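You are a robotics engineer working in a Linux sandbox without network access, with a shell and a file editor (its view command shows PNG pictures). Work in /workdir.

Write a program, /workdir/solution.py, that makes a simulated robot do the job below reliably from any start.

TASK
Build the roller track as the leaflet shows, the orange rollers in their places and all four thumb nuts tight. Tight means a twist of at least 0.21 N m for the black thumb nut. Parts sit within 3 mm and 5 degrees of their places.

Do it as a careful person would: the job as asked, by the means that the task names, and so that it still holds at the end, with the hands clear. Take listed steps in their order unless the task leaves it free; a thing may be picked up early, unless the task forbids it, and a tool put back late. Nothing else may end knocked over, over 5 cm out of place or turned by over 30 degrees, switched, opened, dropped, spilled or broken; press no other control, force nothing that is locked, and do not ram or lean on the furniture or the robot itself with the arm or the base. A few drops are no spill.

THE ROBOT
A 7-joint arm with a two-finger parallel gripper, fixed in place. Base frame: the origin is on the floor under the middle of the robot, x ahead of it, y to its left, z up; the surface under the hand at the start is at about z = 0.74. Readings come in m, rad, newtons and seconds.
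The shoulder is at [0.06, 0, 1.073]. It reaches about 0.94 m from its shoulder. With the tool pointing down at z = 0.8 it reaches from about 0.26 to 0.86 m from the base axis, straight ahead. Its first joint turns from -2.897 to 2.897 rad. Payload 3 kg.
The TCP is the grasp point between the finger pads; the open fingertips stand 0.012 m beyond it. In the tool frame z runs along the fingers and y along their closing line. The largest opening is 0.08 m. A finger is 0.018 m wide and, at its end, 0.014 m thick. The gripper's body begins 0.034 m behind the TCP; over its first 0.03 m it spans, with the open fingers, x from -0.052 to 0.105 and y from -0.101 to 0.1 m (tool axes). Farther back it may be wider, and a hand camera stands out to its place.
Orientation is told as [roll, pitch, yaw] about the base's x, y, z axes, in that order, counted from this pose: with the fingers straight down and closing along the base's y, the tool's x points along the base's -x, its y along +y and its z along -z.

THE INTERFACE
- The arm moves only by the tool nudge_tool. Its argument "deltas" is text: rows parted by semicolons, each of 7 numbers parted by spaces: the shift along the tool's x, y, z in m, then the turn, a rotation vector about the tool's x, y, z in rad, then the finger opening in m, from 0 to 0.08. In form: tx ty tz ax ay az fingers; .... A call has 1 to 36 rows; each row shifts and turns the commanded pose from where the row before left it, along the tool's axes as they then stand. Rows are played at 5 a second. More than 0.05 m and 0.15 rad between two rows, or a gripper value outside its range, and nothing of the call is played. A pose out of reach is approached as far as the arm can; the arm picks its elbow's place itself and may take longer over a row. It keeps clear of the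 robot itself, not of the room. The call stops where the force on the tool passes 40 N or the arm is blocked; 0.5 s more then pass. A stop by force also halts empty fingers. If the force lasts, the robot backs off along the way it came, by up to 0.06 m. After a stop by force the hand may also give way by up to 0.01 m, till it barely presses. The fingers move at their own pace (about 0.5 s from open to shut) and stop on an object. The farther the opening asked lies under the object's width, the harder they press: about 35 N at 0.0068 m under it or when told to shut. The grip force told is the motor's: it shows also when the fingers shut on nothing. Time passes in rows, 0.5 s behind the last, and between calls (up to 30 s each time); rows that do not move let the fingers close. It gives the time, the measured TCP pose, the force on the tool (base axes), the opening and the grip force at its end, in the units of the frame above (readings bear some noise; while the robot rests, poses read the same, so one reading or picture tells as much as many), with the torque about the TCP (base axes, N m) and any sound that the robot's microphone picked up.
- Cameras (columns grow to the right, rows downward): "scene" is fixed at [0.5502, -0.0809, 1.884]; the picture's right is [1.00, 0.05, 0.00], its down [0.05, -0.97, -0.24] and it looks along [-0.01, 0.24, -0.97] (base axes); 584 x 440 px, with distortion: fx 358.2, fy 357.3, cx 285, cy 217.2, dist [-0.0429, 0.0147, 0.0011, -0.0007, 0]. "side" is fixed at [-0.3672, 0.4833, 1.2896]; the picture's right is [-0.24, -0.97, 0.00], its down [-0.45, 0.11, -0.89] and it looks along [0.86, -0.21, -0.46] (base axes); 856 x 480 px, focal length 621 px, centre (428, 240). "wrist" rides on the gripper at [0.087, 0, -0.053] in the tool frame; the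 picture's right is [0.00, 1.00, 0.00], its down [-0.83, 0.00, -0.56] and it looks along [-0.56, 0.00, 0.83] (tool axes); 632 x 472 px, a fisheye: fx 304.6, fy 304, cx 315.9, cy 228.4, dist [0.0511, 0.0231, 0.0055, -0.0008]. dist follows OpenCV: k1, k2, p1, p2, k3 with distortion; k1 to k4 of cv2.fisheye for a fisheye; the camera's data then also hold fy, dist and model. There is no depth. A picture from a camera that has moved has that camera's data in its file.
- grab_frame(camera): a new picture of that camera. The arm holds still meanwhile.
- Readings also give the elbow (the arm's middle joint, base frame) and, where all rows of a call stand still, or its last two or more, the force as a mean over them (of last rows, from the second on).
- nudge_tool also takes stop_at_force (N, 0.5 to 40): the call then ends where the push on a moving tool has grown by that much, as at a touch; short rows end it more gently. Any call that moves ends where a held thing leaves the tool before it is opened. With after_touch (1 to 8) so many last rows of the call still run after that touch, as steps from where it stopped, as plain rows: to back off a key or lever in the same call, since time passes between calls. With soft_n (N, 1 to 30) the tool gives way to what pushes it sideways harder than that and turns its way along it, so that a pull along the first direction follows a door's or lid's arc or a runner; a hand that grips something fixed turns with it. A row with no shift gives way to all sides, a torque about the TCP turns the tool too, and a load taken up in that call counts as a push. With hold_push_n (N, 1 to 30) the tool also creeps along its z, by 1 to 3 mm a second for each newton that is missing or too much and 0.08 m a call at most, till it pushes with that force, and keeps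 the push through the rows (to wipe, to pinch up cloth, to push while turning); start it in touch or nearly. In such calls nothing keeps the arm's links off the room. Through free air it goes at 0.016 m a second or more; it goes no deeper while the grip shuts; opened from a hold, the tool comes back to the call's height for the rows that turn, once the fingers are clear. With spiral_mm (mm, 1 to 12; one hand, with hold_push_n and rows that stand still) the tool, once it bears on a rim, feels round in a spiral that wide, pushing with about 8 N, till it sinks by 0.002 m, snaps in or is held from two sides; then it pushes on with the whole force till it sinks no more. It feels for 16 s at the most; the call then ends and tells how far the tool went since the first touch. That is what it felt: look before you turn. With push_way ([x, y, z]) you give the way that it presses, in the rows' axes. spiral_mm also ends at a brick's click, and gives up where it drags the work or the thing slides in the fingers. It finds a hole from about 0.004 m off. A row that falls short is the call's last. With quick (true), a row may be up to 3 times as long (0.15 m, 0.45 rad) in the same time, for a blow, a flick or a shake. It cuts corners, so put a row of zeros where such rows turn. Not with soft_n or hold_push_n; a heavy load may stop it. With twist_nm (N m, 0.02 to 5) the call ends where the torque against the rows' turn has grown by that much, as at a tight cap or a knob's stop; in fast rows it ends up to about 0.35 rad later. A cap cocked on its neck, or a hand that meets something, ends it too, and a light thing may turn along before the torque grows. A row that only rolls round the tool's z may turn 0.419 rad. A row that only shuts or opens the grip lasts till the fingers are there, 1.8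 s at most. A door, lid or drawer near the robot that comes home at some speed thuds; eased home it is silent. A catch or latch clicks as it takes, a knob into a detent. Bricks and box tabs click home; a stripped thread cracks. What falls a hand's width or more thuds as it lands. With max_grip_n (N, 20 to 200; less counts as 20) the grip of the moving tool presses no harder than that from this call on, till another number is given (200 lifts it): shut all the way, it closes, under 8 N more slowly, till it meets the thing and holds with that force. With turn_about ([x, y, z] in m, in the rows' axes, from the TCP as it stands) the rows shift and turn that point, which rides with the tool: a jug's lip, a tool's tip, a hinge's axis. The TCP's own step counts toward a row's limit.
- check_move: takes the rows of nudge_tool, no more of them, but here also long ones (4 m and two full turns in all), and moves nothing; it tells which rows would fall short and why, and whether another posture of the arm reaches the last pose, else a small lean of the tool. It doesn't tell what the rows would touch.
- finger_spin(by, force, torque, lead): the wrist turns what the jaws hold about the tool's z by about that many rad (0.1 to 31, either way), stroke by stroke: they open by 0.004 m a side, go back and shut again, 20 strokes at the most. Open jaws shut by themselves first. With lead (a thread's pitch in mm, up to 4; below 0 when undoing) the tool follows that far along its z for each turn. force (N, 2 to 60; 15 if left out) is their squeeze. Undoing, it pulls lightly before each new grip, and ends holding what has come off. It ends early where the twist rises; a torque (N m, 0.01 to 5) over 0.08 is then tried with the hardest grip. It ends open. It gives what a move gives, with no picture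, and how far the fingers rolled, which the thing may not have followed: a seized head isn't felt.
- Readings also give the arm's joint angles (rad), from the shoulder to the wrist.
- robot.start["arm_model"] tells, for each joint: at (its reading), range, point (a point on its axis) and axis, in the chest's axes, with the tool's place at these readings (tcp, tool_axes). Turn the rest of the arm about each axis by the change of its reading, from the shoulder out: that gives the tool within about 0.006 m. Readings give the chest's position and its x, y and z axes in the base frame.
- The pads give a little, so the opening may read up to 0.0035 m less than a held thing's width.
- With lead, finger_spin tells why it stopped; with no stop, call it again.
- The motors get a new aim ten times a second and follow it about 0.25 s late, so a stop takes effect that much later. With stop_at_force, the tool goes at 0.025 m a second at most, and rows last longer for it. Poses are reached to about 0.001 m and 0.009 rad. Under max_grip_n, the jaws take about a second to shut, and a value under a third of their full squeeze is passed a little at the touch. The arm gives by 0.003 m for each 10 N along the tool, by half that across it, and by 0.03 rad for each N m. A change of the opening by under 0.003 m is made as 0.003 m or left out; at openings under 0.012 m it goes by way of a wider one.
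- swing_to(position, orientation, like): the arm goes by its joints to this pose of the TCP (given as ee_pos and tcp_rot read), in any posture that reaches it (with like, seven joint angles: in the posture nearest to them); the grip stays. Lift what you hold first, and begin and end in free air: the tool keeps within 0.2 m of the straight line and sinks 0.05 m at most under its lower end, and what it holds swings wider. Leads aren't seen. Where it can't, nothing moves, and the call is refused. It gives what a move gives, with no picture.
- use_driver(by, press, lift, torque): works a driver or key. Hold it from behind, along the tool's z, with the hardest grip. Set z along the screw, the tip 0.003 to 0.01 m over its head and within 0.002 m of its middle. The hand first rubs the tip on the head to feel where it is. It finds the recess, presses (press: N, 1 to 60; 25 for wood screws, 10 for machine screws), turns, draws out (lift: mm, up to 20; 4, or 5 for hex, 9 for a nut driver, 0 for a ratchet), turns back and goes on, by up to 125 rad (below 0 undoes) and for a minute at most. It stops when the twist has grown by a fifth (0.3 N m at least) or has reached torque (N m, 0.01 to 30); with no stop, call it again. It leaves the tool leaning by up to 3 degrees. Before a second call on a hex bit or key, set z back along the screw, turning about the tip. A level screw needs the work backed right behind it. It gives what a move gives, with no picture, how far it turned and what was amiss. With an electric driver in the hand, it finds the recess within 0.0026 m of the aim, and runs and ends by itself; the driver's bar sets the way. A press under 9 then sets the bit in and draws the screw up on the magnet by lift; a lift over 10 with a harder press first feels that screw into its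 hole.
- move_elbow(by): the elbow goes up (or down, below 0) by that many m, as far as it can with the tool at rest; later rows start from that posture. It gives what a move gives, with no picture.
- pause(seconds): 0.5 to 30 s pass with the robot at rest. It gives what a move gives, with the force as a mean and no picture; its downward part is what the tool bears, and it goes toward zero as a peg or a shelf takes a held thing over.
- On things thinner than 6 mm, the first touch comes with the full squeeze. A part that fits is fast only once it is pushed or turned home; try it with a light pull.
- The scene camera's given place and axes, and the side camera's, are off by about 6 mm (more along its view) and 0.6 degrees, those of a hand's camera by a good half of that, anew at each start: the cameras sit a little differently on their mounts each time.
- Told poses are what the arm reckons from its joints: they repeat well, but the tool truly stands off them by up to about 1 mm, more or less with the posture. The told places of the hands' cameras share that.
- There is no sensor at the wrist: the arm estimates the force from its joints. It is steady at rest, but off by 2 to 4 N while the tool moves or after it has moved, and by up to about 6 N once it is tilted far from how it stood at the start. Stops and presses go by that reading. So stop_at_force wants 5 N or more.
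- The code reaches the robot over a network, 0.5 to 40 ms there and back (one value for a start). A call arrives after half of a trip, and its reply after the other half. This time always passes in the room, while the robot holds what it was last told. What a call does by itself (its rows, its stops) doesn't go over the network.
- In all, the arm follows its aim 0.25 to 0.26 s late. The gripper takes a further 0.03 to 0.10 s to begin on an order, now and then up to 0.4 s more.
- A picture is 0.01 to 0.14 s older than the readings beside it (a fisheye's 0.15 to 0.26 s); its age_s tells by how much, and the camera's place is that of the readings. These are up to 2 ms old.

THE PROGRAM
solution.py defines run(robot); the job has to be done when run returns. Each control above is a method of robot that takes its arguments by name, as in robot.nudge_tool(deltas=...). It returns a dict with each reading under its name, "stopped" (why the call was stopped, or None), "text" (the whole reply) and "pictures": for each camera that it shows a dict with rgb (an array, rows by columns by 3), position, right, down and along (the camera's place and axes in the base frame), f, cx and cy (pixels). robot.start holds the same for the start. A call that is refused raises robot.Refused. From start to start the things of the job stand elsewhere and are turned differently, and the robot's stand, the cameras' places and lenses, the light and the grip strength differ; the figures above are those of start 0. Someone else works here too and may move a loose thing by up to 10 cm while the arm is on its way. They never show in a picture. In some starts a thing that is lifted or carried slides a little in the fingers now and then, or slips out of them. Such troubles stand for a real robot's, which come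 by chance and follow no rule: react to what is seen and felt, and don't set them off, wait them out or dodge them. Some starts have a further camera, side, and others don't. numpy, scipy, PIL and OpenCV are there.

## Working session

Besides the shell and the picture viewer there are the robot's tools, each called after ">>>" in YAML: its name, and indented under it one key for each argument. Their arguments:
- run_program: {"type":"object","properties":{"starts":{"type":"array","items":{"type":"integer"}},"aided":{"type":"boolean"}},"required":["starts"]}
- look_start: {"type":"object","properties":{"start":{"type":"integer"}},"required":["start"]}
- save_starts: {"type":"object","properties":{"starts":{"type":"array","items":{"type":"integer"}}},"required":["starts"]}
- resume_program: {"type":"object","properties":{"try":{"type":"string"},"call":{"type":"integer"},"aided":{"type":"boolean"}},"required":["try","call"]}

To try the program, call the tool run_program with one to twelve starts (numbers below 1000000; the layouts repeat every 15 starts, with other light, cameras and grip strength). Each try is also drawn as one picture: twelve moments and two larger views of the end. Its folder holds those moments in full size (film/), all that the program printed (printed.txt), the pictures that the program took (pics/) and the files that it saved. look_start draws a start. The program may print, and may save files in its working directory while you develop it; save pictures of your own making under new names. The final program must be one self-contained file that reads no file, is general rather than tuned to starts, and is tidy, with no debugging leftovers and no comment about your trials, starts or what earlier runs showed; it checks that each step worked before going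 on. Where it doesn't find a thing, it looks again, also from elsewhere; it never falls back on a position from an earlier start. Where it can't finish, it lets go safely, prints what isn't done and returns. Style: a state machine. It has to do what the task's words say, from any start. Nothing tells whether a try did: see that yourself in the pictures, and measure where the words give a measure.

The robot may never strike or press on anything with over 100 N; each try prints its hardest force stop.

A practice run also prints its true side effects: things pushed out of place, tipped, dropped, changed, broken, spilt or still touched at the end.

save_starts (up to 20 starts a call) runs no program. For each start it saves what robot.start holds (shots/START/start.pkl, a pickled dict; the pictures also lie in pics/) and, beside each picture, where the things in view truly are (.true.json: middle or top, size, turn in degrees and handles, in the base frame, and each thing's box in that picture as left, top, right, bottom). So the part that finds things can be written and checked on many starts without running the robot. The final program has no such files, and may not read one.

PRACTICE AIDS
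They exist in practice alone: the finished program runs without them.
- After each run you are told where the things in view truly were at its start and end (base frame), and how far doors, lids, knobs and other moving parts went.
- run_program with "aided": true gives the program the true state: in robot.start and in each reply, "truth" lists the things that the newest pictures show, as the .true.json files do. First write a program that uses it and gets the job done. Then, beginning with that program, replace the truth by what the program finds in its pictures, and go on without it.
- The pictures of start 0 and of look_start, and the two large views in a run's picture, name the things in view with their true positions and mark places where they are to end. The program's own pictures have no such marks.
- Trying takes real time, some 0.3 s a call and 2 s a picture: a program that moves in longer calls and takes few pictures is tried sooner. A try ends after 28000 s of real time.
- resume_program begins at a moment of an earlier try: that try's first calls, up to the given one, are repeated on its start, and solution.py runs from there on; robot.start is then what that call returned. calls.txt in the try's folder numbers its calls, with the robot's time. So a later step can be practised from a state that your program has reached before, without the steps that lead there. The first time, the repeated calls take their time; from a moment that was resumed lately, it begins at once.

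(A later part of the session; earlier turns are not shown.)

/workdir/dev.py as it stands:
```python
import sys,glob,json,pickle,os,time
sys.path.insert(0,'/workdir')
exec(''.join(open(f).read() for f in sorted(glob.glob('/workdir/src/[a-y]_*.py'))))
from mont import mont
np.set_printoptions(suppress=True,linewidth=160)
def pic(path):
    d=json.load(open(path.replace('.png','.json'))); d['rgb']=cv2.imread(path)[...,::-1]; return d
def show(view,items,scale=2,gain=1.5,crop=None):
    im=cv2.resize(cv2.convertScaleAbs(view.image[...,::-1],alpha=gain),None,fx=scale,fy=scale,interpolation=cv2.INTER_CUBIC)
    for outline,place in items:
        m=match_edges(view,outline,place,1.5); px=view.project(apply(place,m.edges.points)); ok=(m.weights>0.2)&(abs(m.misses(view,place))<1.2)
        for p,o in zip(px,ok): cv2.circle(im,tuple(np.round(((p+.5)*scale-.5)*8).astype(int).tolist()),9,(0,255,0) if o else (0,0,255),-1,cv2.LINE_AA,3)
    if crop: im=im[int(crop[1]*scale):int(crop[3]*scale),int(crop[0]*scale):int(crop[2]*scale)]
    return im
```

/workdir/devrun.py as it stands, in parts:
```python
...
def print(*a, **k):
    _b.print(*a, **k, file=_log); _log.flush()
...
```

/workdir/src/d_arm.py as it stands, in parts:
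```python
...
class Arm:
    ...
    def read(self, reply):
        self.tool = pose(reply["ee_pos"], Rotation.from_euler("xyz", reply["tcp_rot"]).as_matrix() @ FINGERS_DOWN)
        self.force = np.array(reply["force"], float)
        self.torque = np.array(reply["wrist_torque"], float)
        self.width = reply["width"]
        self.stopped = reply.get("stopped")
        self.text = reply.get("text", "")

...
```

```bash
cd /workdir && for r in 017_start0 017_start3 017_start8; do echo "#### $r"; grep -B5 'carry>SURVEY' runs/$r/log.txt | cut -c1-170; grep -A16 '^   mount' runs/$r/log.txt | grep 'mount\|keeper \[\|rail \[' | cut -c1-150; done; python3 rv.py 3 0.7 017_start0:-76,-77,-85 017_start3:-121,-122,-130 017_start8:-151,-152,-160
```

```text
#### 017_start0
== CARRY keeper
   #222  2  t 341.8 [0.7977, 0.1247, 0.7832] [-0.002, -0.171, -2.653] F [-0.8, 0.9, -2.5] T [0.06, -0.09, 0.06] w 0.0215 34.9 
   #223  36  t 343.0 [0.7973, 0.1257, 0.8784] [-0.002, -0.173, -2.653] F [0.3, -0.8, -0.4] T [0.2, -0.05, -0.01] w 0.0 23.7 STOP
      | stopped in row 4: the held thing left the tool; the commanded pose is now the measured one
   #224  1  t 343.9 [0.7974, 0.1257, 0.8787] [0.0, -0.173, -2.653] F [0.1, -0.7, -0.3] T [0.16, 0.0, 0.03] w 0.032 0.0 
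!! carry>SURVEY keeper @75
   mount [1.4 -2.7 -1.5 mm; -0.1 0.0 0.5 deg] frame [0.5934 0.3029 0.785 ] -41.61761476488989 cpu 48
      rail [0.8044 0.0156 0.76  ] yaw 28 slant 0
      rail [ 0.8283 -0.0287  0.76  ] yaw 28 slant 0
      keeper [0.7581 0.1042 0.757 ] yaw 28 slant 0
      keeper [0.7815 0.06   0.757 ] yaw 28 slant 0
   mount [1.4 -2.7 -1.5 mm; -0.1 0.0 0.5 deg] frame [0.5932 0.3026 0.785 ] -41.617953585117746 cpu 50
      rail [ 0.8281 -0.0284  0.76  ] yaw 28 slant 0
      rail [0.8048 0.0157 0.76  ] yaw 28 slant 0
      keeper [0.771  0.1099 0.757 ] yaw 32 slant 0
#### 017_start3
== CARRY rail
   #369  2  t 532.3 [0.7904, 0.0715, 0.7876] [0.002, -0.002, 1.022] F [-0.2, 2.2, -2.2] T [-0.22, -0.16, 0.16] w 0.0214 34.8 
   #370  18  t 534.0 [0.7764, 0.1149, 0.8791] [0.005, 0.0, 1.152] F [0.1, 0.3, -1.8] T [-0.21, 0.02, 0.0] w 0.0 24.4 STOP
      | stopped in row 6: the held thing left the tool; the commanded pose is now the measured one
   #371  1  t 534.9 [0.7764, 0.1145, 0.8792] [0.005, 0.0, 1.152] F [0.5, 0.3, -2.0] T [-0.13, 0.06, -0.02] w 0.034 0.0 
!! carry>SURVEY rail @120
   mount [1.0 3.0 -4.8 mm; 0.0 -0.1 0.2 deg] frame [0.5643 0.4181 0.785 ] 116.76375991022462 cpu 48
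      rail [0.7637 0.1225 0.76  ] yaw 59 slant 0
      rail [0.807  0.0966 0.76  ] yaw 59 slant 0
      keeper [0.6782 0.1743 0.757 ] yaw 59 slant 0
      keeper [0.7211 0.1485 0.757 ] yaw 59 slant 0
   mount [1.0 3.0 -4.8 mm; 0.0 -0.1 0.2 deg] frame [0.5644 0.4183 0.785 ] 116.76213319184686 cpu 40
      rail [0.8258 0.0912 0.76  ] yaw 59 slant 0
#### 017_start8
   fit_held @150 OK q 0.94 0.95 n 56:0.9 26:1.0 [-0.6 0.0 -0.0 mm; -0.0 0.0 0.0 deg] [-0.6 0.0 -0.0 mm; -0.0 0.0 0.0 deg]
== CARRY rail
   #464  2  t 652.7 [0.6122, 0.0729, 0.7881] [-0.003, 0.002, 0.705] F [0.3, -0.6, -1.4] T [0.22, -0.06, -0.11] w 0.0 22.5 STOP
      | stopped in row 2: the held thing left the tool; the commanded pose is now the measured one
   #465  1  t 653.6 [0.6122, 0.0728, 0.7881] [-0.003, 0.002, 0.705] F [0.2, -0.7, -1.4] T [0.23, -0.09, -0.12] w 0.0339 0.0 
!! carry>SURVEY rail @150
   mount [-6.1 1.5 6.5 mm; 0.3 0.2 0.5 deg] frame [0.4711 0.3953 0.785 ] -45.93275296154936 cpu 45
      rail [0.6682 0.0537 0.76  ] yaw 41 slant 0
      rail [0.6356 0.0917 0.76  ] yaw 40 slant 0
      keeper [0.6033 0.1301 0.757 ] yaw 40 slant 0
      keeper [0.5709 0.1683 0.757 ] yaw 40 slant 0
   mount [-6.1 1.5 6.5 mm; 0.3 0.2 0.5 deg] frame [0.4713 0.3953 0.785 ] -45.92215117991153 cpu 43
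      rail [0.6344 0.0909 0.76  ] yaw 40 slant 0
```

View /workdir/v/rv.png

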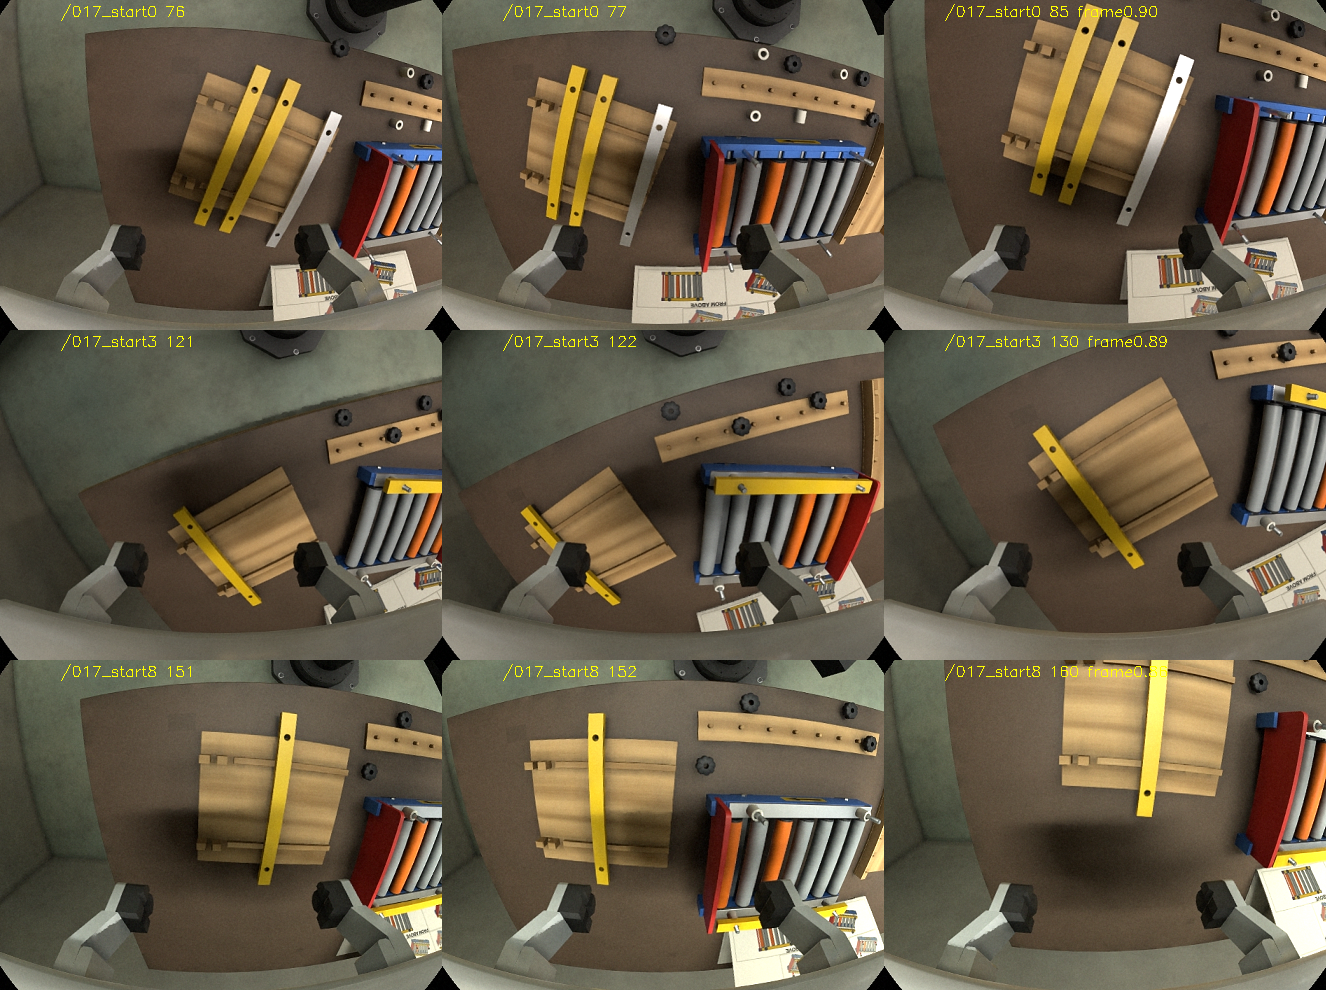

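```bash
cd /workdir && cat t23.py; python3 t23.py 017 | cut -c1-200 | head -70
```

```text
from rv import *
# in-hand changes and insert retries
for d in sorted(glob.glob('runs/'+sys.argv[1]+'_*')):
    R=Run(d[5:]); out=[]
    for x in R.snaps:
        if x['fn']=='fit_held':
            D=inverse(x['guess'])@x['fit']; t=turn_of(D[:3,:3])/DEG
            if np.linalg.norm(D[:3,3])>.0018 or abs(t[1])>1.3 or not x['ok']:
                first=any(y['fn']=='fit_lying' and y['pic']==x['pic']-1 for y in R.snaps)
                out.append(f"@{x['pic']}{'g' if first else ''} {x['kind'][:4]} q{x['q']:.2f} {np.round(D[:3,3]*1e3,1)} p{t[1]:.1f}")
    print(d[5:],'; '.join(out))
017_start0 @108g spac q0.49 [1.5 0.1 0.5] p-0.1; @115g spac q0.45 [ 1.2  0.6 -3.5] p0.2; @116 spac q0.71 [ 1.1  0.2 -3.4] p0.3
017_start3 @43 oran q0.98 [0.  0.1 0.1] p-2.2; @133 rail q0.87 [-0.1 -0.1 -2.1] p2.1; @140g thum q0.48 [0.1 0.3 0. ] p-0.3
017_start8 @29 grey q0.98 [0.  0.  0.3] p-2.3; @53 grey q0.98 [ 0.  -0.   0.3] p-2.5; @63 grey q0.95 [ 0.  -0.   0.3] p-2.1; @80 end  q0.84 [-0.1  0.4 -1.9] p-0.1; @91g end  q0.82 [-1.2  0.5 -2.6] p0.
```

```bash
cd /workdir && awk '/grab 157$/,/grab 172$/' runs/017_start3/log.txt | cut -c1-210 | grep -v 'mean force' | head -120
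```

```text
   #597 grab 157
   fit_lying @157 OK q 0.97 0.97 n 48:1.0 16:1.0 [0.1 -0.4 -0.0 mm; 0.0 -0.0 -0.0 deg]
== GRASP thumb nut
   #598  5  t 1023.9 [0.3405, 0.345, 0.7933] [0.0, -0.002, 1.836] F [-1.2, 1.7, -0.1] T [-0.16, -0.14, 0.16] w 0.0403 0.2 
   #599  4  t 1025.2 [0.3395, 0.3447, 0.7933] [0.0, -0.002, 1.836] F [-1.3, 1.6, -0.5] T [-0.23, 0.0, 0.25] w 0.0403 0.0 
   #600  1 stop_at_force=8.0 t 1026.9 [0.3395, 0.3457, 0.7627] [0.0, -0.002, 1.836] F [0.6, 2.8, -0.9] T [-0.33, -0.04, 0.25] w 0.0403 0.0 
   #601  1  t 1027.8 [0.3395, 0.3458, 0.7627] [0.0, -0.002, 1.836] F [0.6, 2.7, -0.5] T [-0.32, -0.05, 0.26] w 0.0274 35.3 
   #602 grab 158
   fit_held @158 OK q 0.86 n 30:0.8 16:1.0 [0.1 0.3 0.0 mm; -0.0 -0.1 0.0 deg]
== CARRY thumb nut
   #603  2  t 1028.9 [0.3395, 0.3453, 0.7827] [0.0, -0.002, 1.836] F [0.5, 0.4, -2.8] T [0.02, -0.16, -0.02] w 0.0274 34.9 
   #604  18  t 1033.0 [0.7096, 0.3598, 0.8794] [0.003, 0.002, 0.996] F [0.8, 3.1, -0.2] T [-0.49, -0.11, 0.17] w 0.0274 34.9 
   #605  4  t 1034.3 [0.7096, 0.3598, 0.8793] [0.003, 0.002, 0.996] F [1.1, 3.2, -0.2] T [-0.47, -0.07, 0.22] w 0.0274 35.7 
   #606  4  t 1035.6 [0.7101, 0.3584, 0.8792] [0.003, 0.002, 0.996] F [0.5, 3.9, -0.5] T [-0.55, -0.14, 0.12] w 0.0274 34.9 
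== ALIGN thumb nut
   #607 grab 159
   fit_held @159 OK q 0.98 n 29:1.0 16:1.0 [0.0 0.0 0.0 mm; 0.0 -0.1 0.0 deg]
   fit_frame @159 OK q 0.76 n 2:0.2 31:1.0 6:0.7 614:0.8 [0.4 -0.8 0.0 mm; 0.0 0.0 -0.3 deg]
   #608  8  t 1038.3 [0.7097, 0.3585, 0.8593] [0.003, 0.002, 0.996] F [-1.3, 3.0, 0.0] T [-0.51, -0.37, 0.07] w 0.0274 35.0 
   #609  4  t 1039.6 [0.7097, 0.3586, 0.8593] [0.003, 0.002, 0.988] F [-1.0, 2.6, 0.2] T [-0.44, -0.28, 0.15] w 0.0274 35.1 
   #610 grab 160
   fit_held @160 OK q 0.98 n 30:1.0 16:1.0 [0.0 0.0 0.0 mm; 0.0 0.1 -0.0 deg]
   fit_frame @160 OK q 0.76 n 2:0.2 34:1.0 6:0.3 535:0.9 [-0.2 -0.2 0.0 mm; 0.0 0.0 0.0 deg]
   #611  4  t 1041.2 [0.7105, 0.3581, 0.8595] [0.003, 0.002, 0.988] F [-1.5, 2.5, 0.4] T [-0.34, -0.32, 0.21] w 0.0274 35.4 
== INSERT thumb nut
   #612  7 stop_at_force=14.0 t 1043.2 [0.7106, 0.3583, 0.852] [0.003, 0.002, 0.988] F [-4.5, 0.0, 9.2] T [-0.4, -0.18, 0.08] w 0.0274 35.0 
   #613  2  t 1044.0 [0.7105, 0.3582, 0.8519] [0.003, 0.002, 0.988] F [-4.7, 0.1, 8.8] T [-0.42, -0.18, 0.08] w 0.0274 35.2 
   #614 grab 161
   fit_held @161 OK q 1.00 n 29:1.0 16:1.0 [0.0 0.0 0.0 mm; 0.0 0.2 -0.0 deg]
   fit_frame @161 OK q 0.74 n 2:0.2 34:1.0 2:0.3 513:0.9 [0.2 0.1 0.0 mm; 0.0 0.0 0.0 deg]
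   #615  5  t 1046.1 [0.7101, 0.3582, 0.8674] [0.003, 0.002, 0.988] F [-1.0, 2.2, -2.5] T [-0.36, -0.18, 0.06] w 0.0274 35.1 
!! insert>ALIGN thumb nut @161
== ALIGN thumb nut
   #616 grab 162
   fit_held @162 OK q 0.95 n 29:1.0 16:0.9 [-0.0 -0.0 -0.0 mm; -0.0 -0.1 -0.0 deg]
   fit_frame @162 OK q 0.70 n 2:0.2 34:1.0 7:0.1 582:0.8 [-0.2 -0.0 0.0 mm; 0.0 0.0 -0.0 deg]
   #617  4  t 1047.9 [0.71, 0.3583, 0.8597] [0.003, 0.002, 0.988] F [1.1, 2.1, -0.2] T [-0.38, -0.01, 0.24] w 0.0274 35.2 
   #618 grab 163
   fit_held @163 OK q 0.98 n 30:1.0 16:1.0 [0.0 -0.0 0.0 mm; 0.0 0.1 0.0 deg]
   fit_frame @163 OK q 0.76 n 2:0.2 34:1.0 6:0.3 535:0.9 [0.0 -0.1 0.0 mm; 0.0 0.0 0.0 deg]
   #619  4  t 1049.8 [0.71, 0.3583, 0.8598] [0.003, 0.002, 0.988] F [1.0, 2.2, 0.0] T [-0.38, -0.03, 0.23] w 0.0274 35.0 
== INSERT thumb nut
   #620  7 stop_at_force=14.0 t 1051.7 [0.7105, 0.3582, 0.8519] [0.003, 0.002, 0.988] F [-2.8, 0.9, 7.0] T [-0.49, -0.01, 0.09] w 0.0274 35.0 
   #621  2  t 1052.6 [0.7104, 0.3581, 0.8518] [0.003, 0.002, 0.988] F [-3.1, 0.6, 6.9] T [-0.49, 0.01, 0.1] w 0.0274 34.7 
   #622 grab 164
   fit_held @164 OK q 1.00 n 29:1.0 16:1.0 [0.0 0.0 0.0 mm; 0.0 0.1 0.0 deg]
   fit_frame @164 OK q 0.73 n 2:0.2 34:1.0 2:0.2 512:0.9 [0.1 0.1 0.0 mm; 0.0 0.0 0.0 deg]
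   #623  5  t 1054.7 [0.7099, 0.3583, 0.8678] [0.003, 0.002, 0.988] F [0.2, 1.9, -0.8] T [-0.12, -0.14, 0.09] w 0.0274 35.2 
!! insert>ALIGN thumb nut @164
== ALIGN thumb nut
   #624 grab 165
   fit_held @165 OK q 0.98 n 29:1.0 16:1.0 [-0.0 0.0 -0.0 mm; -0.0 0.0 0.0 deg]
   fit_frame @165 OK q 0.70 n 2:0.2 34:1.0 7:0.1 582:0.8 [-0.2 -0.2 0.0 mm; 0.0 0.0 -0.1 deg]
   #625  4  t 1056.5 [0.7116, 0.3588, 0.8594] [0.0, -0.003, 0.988] F [-0.9, 2.8, -0.4] T [-0.37, -0.11, 0.11] w 0.0274 34.9 
   #626 grab 166
   fit_held @166 OK q 1.00 n 30:1.0 16:1.0 [-0.0 -0.1 -0.0 mm; 0.0 0.1 0.0 deg]
   fit_frame @166 OK q 0.71 n 2:0.2 34:1.0 6:0.0 529:0.9 [0.0 0.1 0.0 mm; 0.0 0.0 0.0 deg]
   #627  4  t 1058.3 [0.7116, 0.3588, 0.8594] [0.0, -0.003, 0.988] F [-0.7, 2.7, -0.2] T [-0.38, -0.09, 0.14] w 0.0274 34.7 
== INSERT thumb nut
   #628  7 stop_at_force=14.0 t 1060.2 [0.7118, 0.3595, 0.8534] [-0.002, -0.005, 0.986] F [-2.9, 1.4, 8.7] T [-0.35, -0.09, 0.21] w 0.0274 34.4 
   #629  2  t 1061.1 [0.7119, 0.3595, 0.8534] [-0.002, -0.005, 0.988] F [-2.3, 1.5, 8.6] T [-0.33, -0.07, 0.23] w 0.0274 34.9 
   #630 grab 167
   fit_held @167 OK q 1.00 n 29:1.0 16:1.0 [0.0 0.0 0.0 mm; -0.0 -0.1 -0.0 deg]
   fit_frame @167 OK q 0.72 n 2:0.2 34:1.0 2:0.0 515:0.9 [-0.0 0.1 0.0 mm; 0.0 0.0 0.0 deg]
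   #631  5  t 1063.1 [0.7109, 0.3585, 0.8678] [0.0, -0.004, 0.988] F [-0.3, 2.9, -2.6] T [-0.38, -0.11, -0.02] w 0.0274 35.1 
!! insert>ALIGN thumb nut @167
== ALIGN thumb nut
   #632 grab 168
   fit_held @168 OK q 0.98 n 29:1.0 16:1.0 [-0.0 -0.0 -0.0 mm; -0.0 -0.1 -0.0 deg]
   fit_frame @168 OK q 0.80 n 2:0.2 34:1.0 7:0.9 580:0.8 [0.2 -0.2 0.0 mm; 0.0 0.0 -0.0 deg]
   #633  4  t 1064.9 [0.7094, 0.3586, 0.8604] [0.0, -0.004, 0.988] F [0.4, 4.0, -1.5] T [-0.32, -0.11, 0.22] w 0.0274 35.1 
   #634 grab 169
   fit_held @169 OK q 0.98 n 29:1.0 16:1.0 [0.0 0.0 0.0 mm; 0.0 -0.0 -0.0 deg]
   fit_frame @169 OK q 0.73 n 2:0.2 34:1.0 6:0.2 537:0.9 [-0.2 0.1 0.0 mm; 0.0 0.0 0.0 deg]
   #635  4  t 1066.6 [0.7094, 0.3586, 0.8605] [0.0, -0.004, 0.988] F [0.6, 4.0, -1.5] T [-0.33, -0.07, 0.21] w 0.0274 35.4 
   #636  4  t 1067.9 [0.7094, 0.3586, 0.8605] [0.0, -0.004, 0.988] F [0.4, 4.0, -1.6] T [-0.32, -0.08, 0.23] w 0.0274 34.6 
   #637  4  t 1069.2 [0.7095, 0.3587, 0.8593] [0.0, -0.004, 0.988] F [0.5, 3.9, -0.9] T [-0.37, 0.07, 0.27] w 0.0274 35.0 
== INSERT thumb nut
   #638  7 stop_at_force=14.0 t 1071.2 [0.7097, 0.3583, 0.8515] [-0.003, 0.004, 0.986] F [-2.8, 0.9, 3.9] T [-0.37, -0.08, 0.28] w 0.0274 35.3 
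   #639  2  t 1072.1 [0.7092, 0.3575, 0.8471] [-0.002, 0.005, 0.986] F [-1.3, 0.5, 0.7] T [-0.31, 0.05, 0.39] w 0.0274 35.2 
   #640 grab 170
   fit_held @170 OK q 0.98 n 30:1.0 16:1.0 [0.0 -0.1 0.0 mm; -0.0 -0.2 -0.0 deg]
   fit_frame @170 OK q 0.73 n 2:0.2 34:1.0 2:0.0 475:0.9 [0.3 -0.2 0.0 mm; 0.0 0.0 0.1 deg]
== RELEASE thumb nut
   #641  1  t 1073.7 [0.7091, 0.3588, 0.8481] [-0.002, 0.004, 0.986] F [-0.5, 2.0, 0.3] T [-0.41, -0.15, 0.32] w 0.0403 0.0 
   #642  2  t 1074.7 [0.7093, 0.3584, 0.868] [-0.002, 0.005, 0.986] F [0.8, 0.9, 1.1] T [-0.07, -0.08, 0.12] w 0.0403 0.1 
   #643  4  t 1076.0 [0.7089, 0.3586, 0.913] [-0.002, 0.005, 0.986] F [-0.6, 2.2, -0.7] T [-0.48, -0.27, 0.03] w 0.0403 0.1 
== CHECK thumb nut
   #644 grab 171
   #645  9  t 1078.4 [0.6588, 0.3918, 0.913] [0.0, 0.005, 0.986] F [2.1, 1.6, -2.1] T [-0.11, 0.1, 0.15] w 0.0403 0.0 
   #646 grab 172
```

```bash
cd /workdir && awk '/grab 172$/,/grab 175$/' runs/017_start3/log.txt | cut -c1-210 | grep -v 'mean force' | head -90; python3 rv.py 3 0.7 017_start3:-161,-170,171,172,173,174
```

```text
   #646 grab 172
   fit_seated @172 OK q 0.95 0.97 n 96:0.9 32:1.0 [0.0 0.0 0.0 mm; 0.0 0.0 0.0 deg] [-0.1 1.1 -0.0 mm; 0.0 0.0 0.0 deg] [-0.1 0.6 -0.7 mm; 0.3 0.5 -0.0 deg]
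== REACH_NUT thumb nut
   #647  21  t 1083.8 [0.7105, 0.3582, 0.8848] [0.004, 0.001, 2.857] F [-0.7, 1.6, 1.3] T [-0.22, -0.21, -0.08] w 0.0403 0.0 
   #648  1 stop_at_force=8.0 t 1085.7 [0.7097, 0.359, 0.8493] [0.005, 0.001, 2.857] F [0.1, 2.1, -1.2] T [-0.31, -0.3, 0.17] w 0.0403 0.0 
   stroke tilt 0 first 2.85 last -0.35
== TURN_NUT thumb nut
   #649  1  t 1086.6 [0.7097, 0.3582, 0.8495] [0.005, 0.001, 2.855] F [-0.5, -0.3, -0.5] T [-0.39, -0.31, 0.16] w 0.0289 35.3 
   #650  23 twist_nm=0.3 t 1092.1 [0.7095, 0.3582, 0.849] [-0.002, 0.004, -0.347] F [-4.1, 0.2, -0.3] T [-0.29, -0.04, 0.1] w 0.0289 34.6 
   #651  2  t 1093.7 [0.7097, 0.358, 0.8488] [0.0, 0.002, -0.345] F [-0.2, 2.5, -1.1] T [-0.39, -0.07, 0.2] w 0.0399 0.1 
   #652  11 quick=True t 1096.4 [0.7099, 0.3588, 0.8494] [0.002, 0.0, 2.852] F [-1.8, 1.6, -1.9] T [-0.32, -0.2, -0.13] w 0.0399 0.0 
   left 33.5 stalls 0
== TURN_NUT thumb nut
   #653  1  t 1097.3 [0.7099, 0.358, 0.8493] [0.003, 0.0, 2.852] F [-3.6, -0.7, -1.7] T [-0.29, -0.34, -0.04] w 0.0291 35.1 
   #654  23 twist_nm=0.3 t 1098.4 [0.7099, 0.3579, 0.8492] [0.003, 0.0, 2.635] F [-0.5, 1.0, -0.8] T [-0.17, -0.08, 0.12] w 0.0291 35.3 STOP
      | stopped in row 3: the torque grew by the amount asked; the commanded pose is now the measured one
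   #655  2  t 1099.5 [0.7099, 0.3579, 0.8492] [0.003, 0.0, 2.635] F [-0.4, 1.3, -0.8] T [-0.14, -0.05, 0.11] w 0.0399 0.0 
   #656  3 quick=True t 1100.6 [0.7098, 0.3582, 0.8494] [0.004, 0.002, 2.852] F [-1.5, 1.7, -1.4] T [-0.21, -0.16, 0.09] w 0.0399 0.0 
   left 33.3 stalls 1
== TURN_NUT thumb nut
   #657  1  t 1101.5 [0.7097, 0.358, 0.8494] [0.004, 0.002, 2.852] F [-2.3, 1.2, -1.3] T [-0.23, -0.19, 0.1] w 0.0287 35.7 
   #658  26 twist_nm=0.3 t 1108.7 [0.7097, 0.358, 0.8492] [0.004, 0.0, 1.855] F [-0.2, 2.4, 0.0] T [-0.23, -0.09, 0.39] w 0.0287 34.6 STOP
      | stopped in row 26: the torque grew by the amount asked; the commanded pose is now the measured one
   #659  2  t 1109.8 [0.7097, 0.358, 0.8492] [0.004, 0.0, 1.855] F [-0.5, 2.6, 0.2] T [-0.23, -0.08, 0.4] w 0.0398 0.1 
   #660  1  t 1110.5 [0.7097, 0.358, 0.8492] [0.004, 0.0, 1.855] F [-0.3, 2.3, 0.4] T [-0.2, -0.08, 0.39] w 0.0398 0.0 
   #661  2  t 1111.4 [0.7095, 0.3578, 0.8688] [0.004, 0.0, 1.855] F [-0.6, 1.8, -0.4] T [-0.41, -0.13, -0.02] w 0.0398 0.1 
   #662  4  t 1112.7 [0.7099, 0.358, 0.9144] [0.004, 0.0, 1.855] F [-0.6, 2.2, -0.7] T [-0.33, -0.07, 0.14] w 0.0398 0.1 
   left 32.3 stalls 2
== CHECK_NUT thumb nut
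   #663 grab 173
   #664  9  t 1115.1 [0.6526, 0.3415, 0.9143] [0.004, 0.0, 1.855] F [-0.6, 2.4, -0.6] T [-0.52, -0.35, 0.07] w 0.0398 0.1 
   #665 grab 174
   fit_seated @174 OK q 0.36 0.93 n 96:0.9 32:1.0 [-0.2 0.4 5.7 mm; 0.0 -0.0 -0.0 deg] [0.5 -0.7 0.0 mm; -0.0 0.0 -0.0 deg] [-0.2 0.4 5.7 mm; 0.0 -0.0 -0.0 deg]
== CHOOSE 
   plan thumb nut from [0.4515 0.2464 0.757 ] to [0.101  0.103  0.0563] offset 1 tilt -20 short 0
== INSPECT thumb nut
   #666  21  t 1120.3 [0.4493, 0.2454, 0.8407] [0.002, -0.347, -0.002] F [-0.1, 4.3, 0.1] T [-0.28, -0.21, 0.13] w 0.0398 0.0 
   #667  4  t 1121.6 [0.4504, 0.2456, 0.8407] [0.002, -0.349, -0.002] F [-0.8, 3.6, -0.8] T [-0.23, -0.26, 0.14] w 0.0398 0.2 
   #668  4  t 1122.9 [0.4504, 0.2456, 0.8406] [0.002, -0.349, -0.002] F [-0.9, 3.6, -0.8] T [-0.23, -0.27, 0.13] w 0.0398 0.2 
   #669 grab 175
```

View /workdir/v/rv.png

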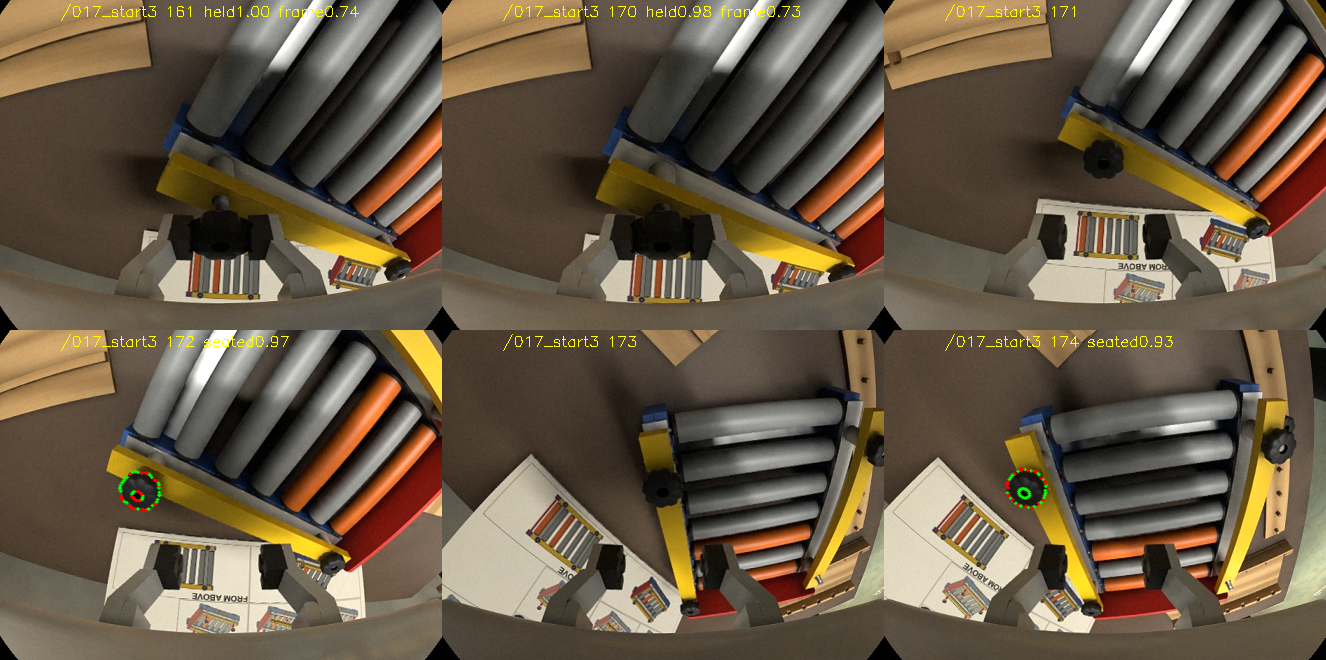

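```bash
cd /workdir && grep -h '|' runs/017_*/log.txt | sed 's/mean force: \[[^]]*\]//; s/row [0-9]*/row N/' | sort | uniq -c | sort -rn | head -20; for r in runs/016_* runs/017_*; do echo $r $(grep -o 'w 0.02[0-9]* [0-9.]*' $r/log.txt | awk '$3>10{s+=$3;n++}END{print s/n}'); done; cat > t25.py <<'EOF'
import re,sys,glob
for d in sorted(glob.glob('runs/'+sys.argv[1]+'_*')):
    L=open(d+'/log.txt').read().split('== ')
    line=[]
    for b in L:
        if b.startswith('REACH_NUT'): line=[d[5:], re.search(r'stroke tilt (\S+)',b).group(1) if 'stroke tilt' in b else '']
        if b.startswith('TURN_NUT'):
            rows=re.findall(r'#\d+ .*?\[([-\d., ]+)\] \[([-\d., ]+)\] F \[([-\d., ]+)\] T \[([-\d., ]+)\] w ([\d.]+) [\d.]+ ?(STOP)?',b)
            y0,y1=[float(r[1].split(',')[2]) for r in rows[:2]]; w0,w1=[float(r[4])*1e3 for r in rows[:2]]; t0,t1=[float(r[3].split(',')[2]) for r in rows[:2]]
            left=re.search(r'left (\S+)',b).group(1)
            if rows[1][5] or abs(w1-w0)>.15: line.append(f"L{left} a{(y0-y1)%6.283:.2f} w{w0:.1f}{w1-w0:+.1f} T{t0:.2f}>{t1:.2f}{'S' if rows[1][5] else ''} |")
        if b.startswith('CHECK_NUT'): print(*line, re.search(r'fit_seated.*',b).group(0)[15:30], re.findall(r'\[[^]]*mm',b)[-1])
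EOF
python3 t25.py 017
```

```text
     98       | stops so far: 2, the hardest at 40 N
     24       | stopped in row N: the torque grew by the amount asked; the commanded pose is now the measured one
      9       | stopped in row N: the force on the tool changed by as much as was asked; the commanded pose now lies on the row's line, as far along as the tool got
      4       | stops so far: 2, the hardest at 40 N | stopped in row N: the torque grew by the amount asked; the commanded pose is now the measured one
      3       | stopped in row N: the held thing left the tool; the commanded pose is now the measured one
      1       | stops so far: 2, the hardest at 40 N | stopped in row N: the force on the tool passed its limit at 40 N (the readings are from after the stop); the commanded pose is now the measured one
      1       | stops so far: 1, the hardest at 40 N | stopped in row N: the force on the tool passed its limit at 40 N (the readings are from after the stop); the commanded pose is now the measured one
runs/016_start0 34.9951
runs/016_start13 41.0308
runs/016_start3 35.0379
runs/016_start4 38.9929
runs/016_start6 33.9964
runs/016_start8 31.9819
runs/017_start0 34.9961
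runs/017_start3 35.0203
runs/017_start8 32.0131
017_start0 0 L33.4 a3.30 w28.1-1.0 T0.07>0.02 | L30.1 a3.30 w28.1-1.0 T-0.06>0.09 | L26.8 a3.30 w28.4-1.0 T0.05>0.02 | L23.5 a3.31 w28.4-1.0 T0.11>0.02 | L20.2 a3.31 w28.4-1.3 T-0.12>-0.01 | L16.9 a3.30 w28.4-1.3 T0.13>0.04 | L13.6 a3.30 w28.1-1.0 T-0.04>0.06 | L10.3 a3.31 w28.4-1.3 T-0.02>-0.02 | L9.5 a0.79 w27.1+0.0 T-0.16>0.04S | L8.5 a1.00 w27.4-0.3 T-0.13>0.02 | L1.9 a3.30 w29.4-0.4 T-0.01>-0.02 | L-1.4 a3.31 w29.0-0.3 T0.08>-0.05 | L-2.6 a1.25 w27.1+0.0 T0.15>-0.13S | L-2.6 a0.01 w29.0+0.0 T-0.04>-0.25S |  OK q 0.65 0.65 [1.8 -0.3 -0.0 mm
017_start0 0 L33.5 a3.20 w28.4-0.3 T-0.01>-0.03 | L4.7 a3.20 w28.1-0.4 T0.05>-0.03 | L1.5 a3.21 w27.4-0.3 T-0.04>0.07 | L-1.4 a2.94 w27.4-0.3 T0.02>-0.22S | L-1.5 a0.04 w28.7-0.3 T0.00>0.08S |  OK q 0.78 0.78 [1.5 -0.7 0.5 mm
017_start0 0 L30.1 a3.31 w28.1-0.7 T-0.04>0.08 | L26.8 a3.30 w28.4-1.0 T-0.02>0.05 | L23.5 a3.30 w27.7-0.6 T0.07>0.04 | L20.2 a3.30 w28.1-1.0 T-0.08>0.03 | L16.9 a3.30 w28.1-0.7 T-0.03>0.01 | L13.6 a3.30 w28.1-1.0 T0.00>-0.01 | L10.3 a3.30 w28.1-1.0 T-0.10>0.05 | L7.8 a2.49 w28.1-1.0 T-0.08>-0.02S | L6.8 a1.00 w28.4-1.0 T-0.12>0.07 | L3.5 a3.29 w28.7-1.3 T-0.09>0.00 | L0.2 a3.31 w28.1-0.7 T-0.01>0.01 | L-3.1 a3.29 w28.4-1.0 T0.09>0.22 | L-3.4 a0.31 w28.4-1.3 T0.00>-0.07S | L-3.5 a0.07 w29.0+0.0 T-0.20>-0.15S |  OK q 0.73 0.72 [-0.4 -2.3 0.3 mm
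017_start0 0 L33.4 a3.30 w28.1-0.7 T0.06>0.05 | L30.1 a3.29 w28.4-1.0 T0.01>-0.08 | L26.8 a3.30 w28.4-1.0 T0.16>0.02 | L23.5 a3.29 w28.4-1.0 T-0.01>-0.02 | L20.2 a3.30 w28.4-1.0 T-0.04>0.01 | L16.9 a3.30 w28.4-1.0 T0.06>0.04 | L13.6 a3.30 w28.4-1.0 T0.04>-0.02 | L10.3 a3.31 w28.4-1.0 T0.02>-0.07 | L7.0 a3.29 w28.4-1.0 T-0.06>0.09 | L3.7 a3.30 w28.4-1.0 T0.08>-0.02 | L0.4 a3.29 w28.4-1.0 T0.01>0.05 | L-2.9 a3.29 w28.4-1.0 T0.04>-0.02 | L-3.4 a0.53 w28.4-1.0 T0.02>0.05S | L-3.4 a0.01 w29.0-0.3 T0.03>-0.08S |  OK q 0.86 0.86 [0.7 0.1 0.1 mm
017_start3 0 L26.8 a3.30 w28.1-0.7 T0.09>0.12 | L23.5 a3.30 w28.4-0.2 T0.16>0.18 | L7.0 a3.30 w28.6-0.4 T0.16>0.18 | L3.7 a3.30 w29.1-0.2 T-0.02>0.26 | L-1.6 a1.95 w28.6-0.7 T0.14>0.20S | L-1.9 a0.31 w29.2-1.8 T0.12>0.01S |  OK q 0.73 0.75 [-0.3 -0.2 -0.9 mm
017_start3 0 L33.4 a3.31 w28.1-0.6 T0.19>0.26 | L30.1 a3.30 w27.5-0.3 T0.06>0.03 | L26.8 a3.31 w28.6-0.2 T0.22>0.20 | L20.2 a3.30 w29.1-1.9 T0.12>0.23 | L16.9 a3.30 w28.1-0.9 T0.12>0.27 | L13.6 a3.30 w28.4-1.2 T0.19>0.08 | L10.3 a3.31 w28.4-1.2 T0.14>0.10 | L9.4 a0.86 w28.6+0.0 T0.01>0.34S | L1.8 a3.31 w28.4-1.2 T0.17>0.25 | L-1.3 a3.09 w28.2-1.0 T0.06>0.13S | L-1.7 a0.41 w27.4+0.0 T0.24>0.05S |  OK q 0.65 0.68 [-0.2 -0.9 -1.1 mm
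017_start3 0 L33.3 a0.22 w29.1+0.0 T-0.04>0.12S | L32.3 a1.00 w28.7+0.0 T0.10>0.39S |  OK q 0.36 0.93 [-0.2 0.4 5.7 mm
017_start3 0 L26.8 a3.30 w27.4-0.2 T0.09>0.30 | L23.5 a3.30 w28.2-0.8 T0.06>0.06 | L20.2 a3.30 w28.6-0.4 T0.15>0.05 | L12.7 a0.90 w28.6+0.0 T0.06>0.18S | L8.4 a3.30 w28.6-0.4 T0.05>-0.12 | L-1.3 a3.07 w28.1-0.6 T0.07>0.16S | L-1.4 a0.09 w28.2+0.0 T0.03>0.26S |  OK q 0.73 0.73 [-0.9 -0.4 -0.1 mm
017_start8 0 L30.1 a3.30 w27.7-0.4 T-0.12>-0.09 | L26.8 a3.30 w27.7-0.4 T-0.15>-0.07 | L23.5 a3.29 w28.5-1.2 T-0.05>0.02 | L20.2 a3.30 w28.5-1.2 T-0.07>0.04 | L16.9 a3.30 w28.5-1.2 T-0.03>-0.15 | L13.6 a3.29 w28.5-1.2 T0.01>-0.14 | L10.3 a3.30 w28.5-1.2 T-0.12>-0.12 | L7.0 a3.30 w28.5-1.2 T-0.14>0.03 | L3.7 a3.30 w28.5-1.2 T-0.02>-0.09 | L0.4 a3.30 w28.5-1.2 T0.03>-0.09 | L-2.8 a3.18 w28.5-1.2 T-0.18>-0.15S | L-2.9 a0.15 w27.7-0.4 T-0.04>-0.07S |  OK q 0.72 0.75 [0.1 2.0 -1.2 mm
017_start8 0 L30.1 a3.30 w28.1-0.8 T-0.07>-0.06 | L26.8 a3.29 w28.1-0.8 T-0.14>-0.02 | L23.5 a3.30 w28.5-1.2 T0.01>0.07 | L20.2 a3.30 w28.5-1.2 T-0.08>-0.10 | L16.9 a3.30 w28.5-1.2 T-0.01>0.01 | L3.7 a3.31 w28.5-0.4 T-0.05>0.01 | L-2.1 a2.53 w28.9-1.6 T-0.08>-0.20S | L-2.3 a0.19 w28.5-1.2 T-0.09>-0.15S |  OK q 0.61 0.68 [-0.2 0.8 -1.4 mm
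017_start8 0 L30.1 a3.30 w28.9-0.4 T-0.05>-0.06 | L20.2 a3.30 w28.5-1.2 T-0.02>0.05 | L16.9 a3.30 w28.5-1.2 T-0.01>0.01 | L13.6 a3.31 w28.9-1.6 T-0.01>0.08 | L1.5 a2.17 w27.3-0.4 T-0.01>-0.01S | L-6.1 a3.29 w28.5-1.2 T0.06>-0.12S | L-6.2 a0.14 w28.5-1.2 T-0.09>-0.17S |  OK q 0.79 0.80 [-0.3 0.1 -1.0 mm
017_start8 0 L30.1 a3.30 w28.5-1.2 T-0.11>0.08 | L26.8 a3.31 w28.9-1.2 T0.03>-0.17 | L23.5 a3.31 w28.9-1.6 T-0.02>-0.16 | L20.2 a3.31 w28.5-1.2 T0.02>0.08 | L16.9 a3.30 w28.5-1.2 T0.06>0.04 | L13.6 a3.31 w28.5-1.2 T0.02>0.13 | L10.3 a3.30 w28.5-1.2 T-0.10>0.09 | L7.0 a3.31 w28.5-1.2 T-0.06>-0.10 | L3.7 a3.30 w28.5-1.2 T0.00>-0.02 | L0.4 a3.31 w28.5-1.2 T0.00>0.00 | L-2.9 a3.30 w28.5-1.2 T-0.07>0.07 | L-3.3 a0.37 w28.5-1.2 T-0.05>-0.02S | L-3.3 a0.03 w29.3+0.0 T0.04>-0.03S |  OK q 0.72 0.74 [0.1 -0.8 -0.9 mm
```

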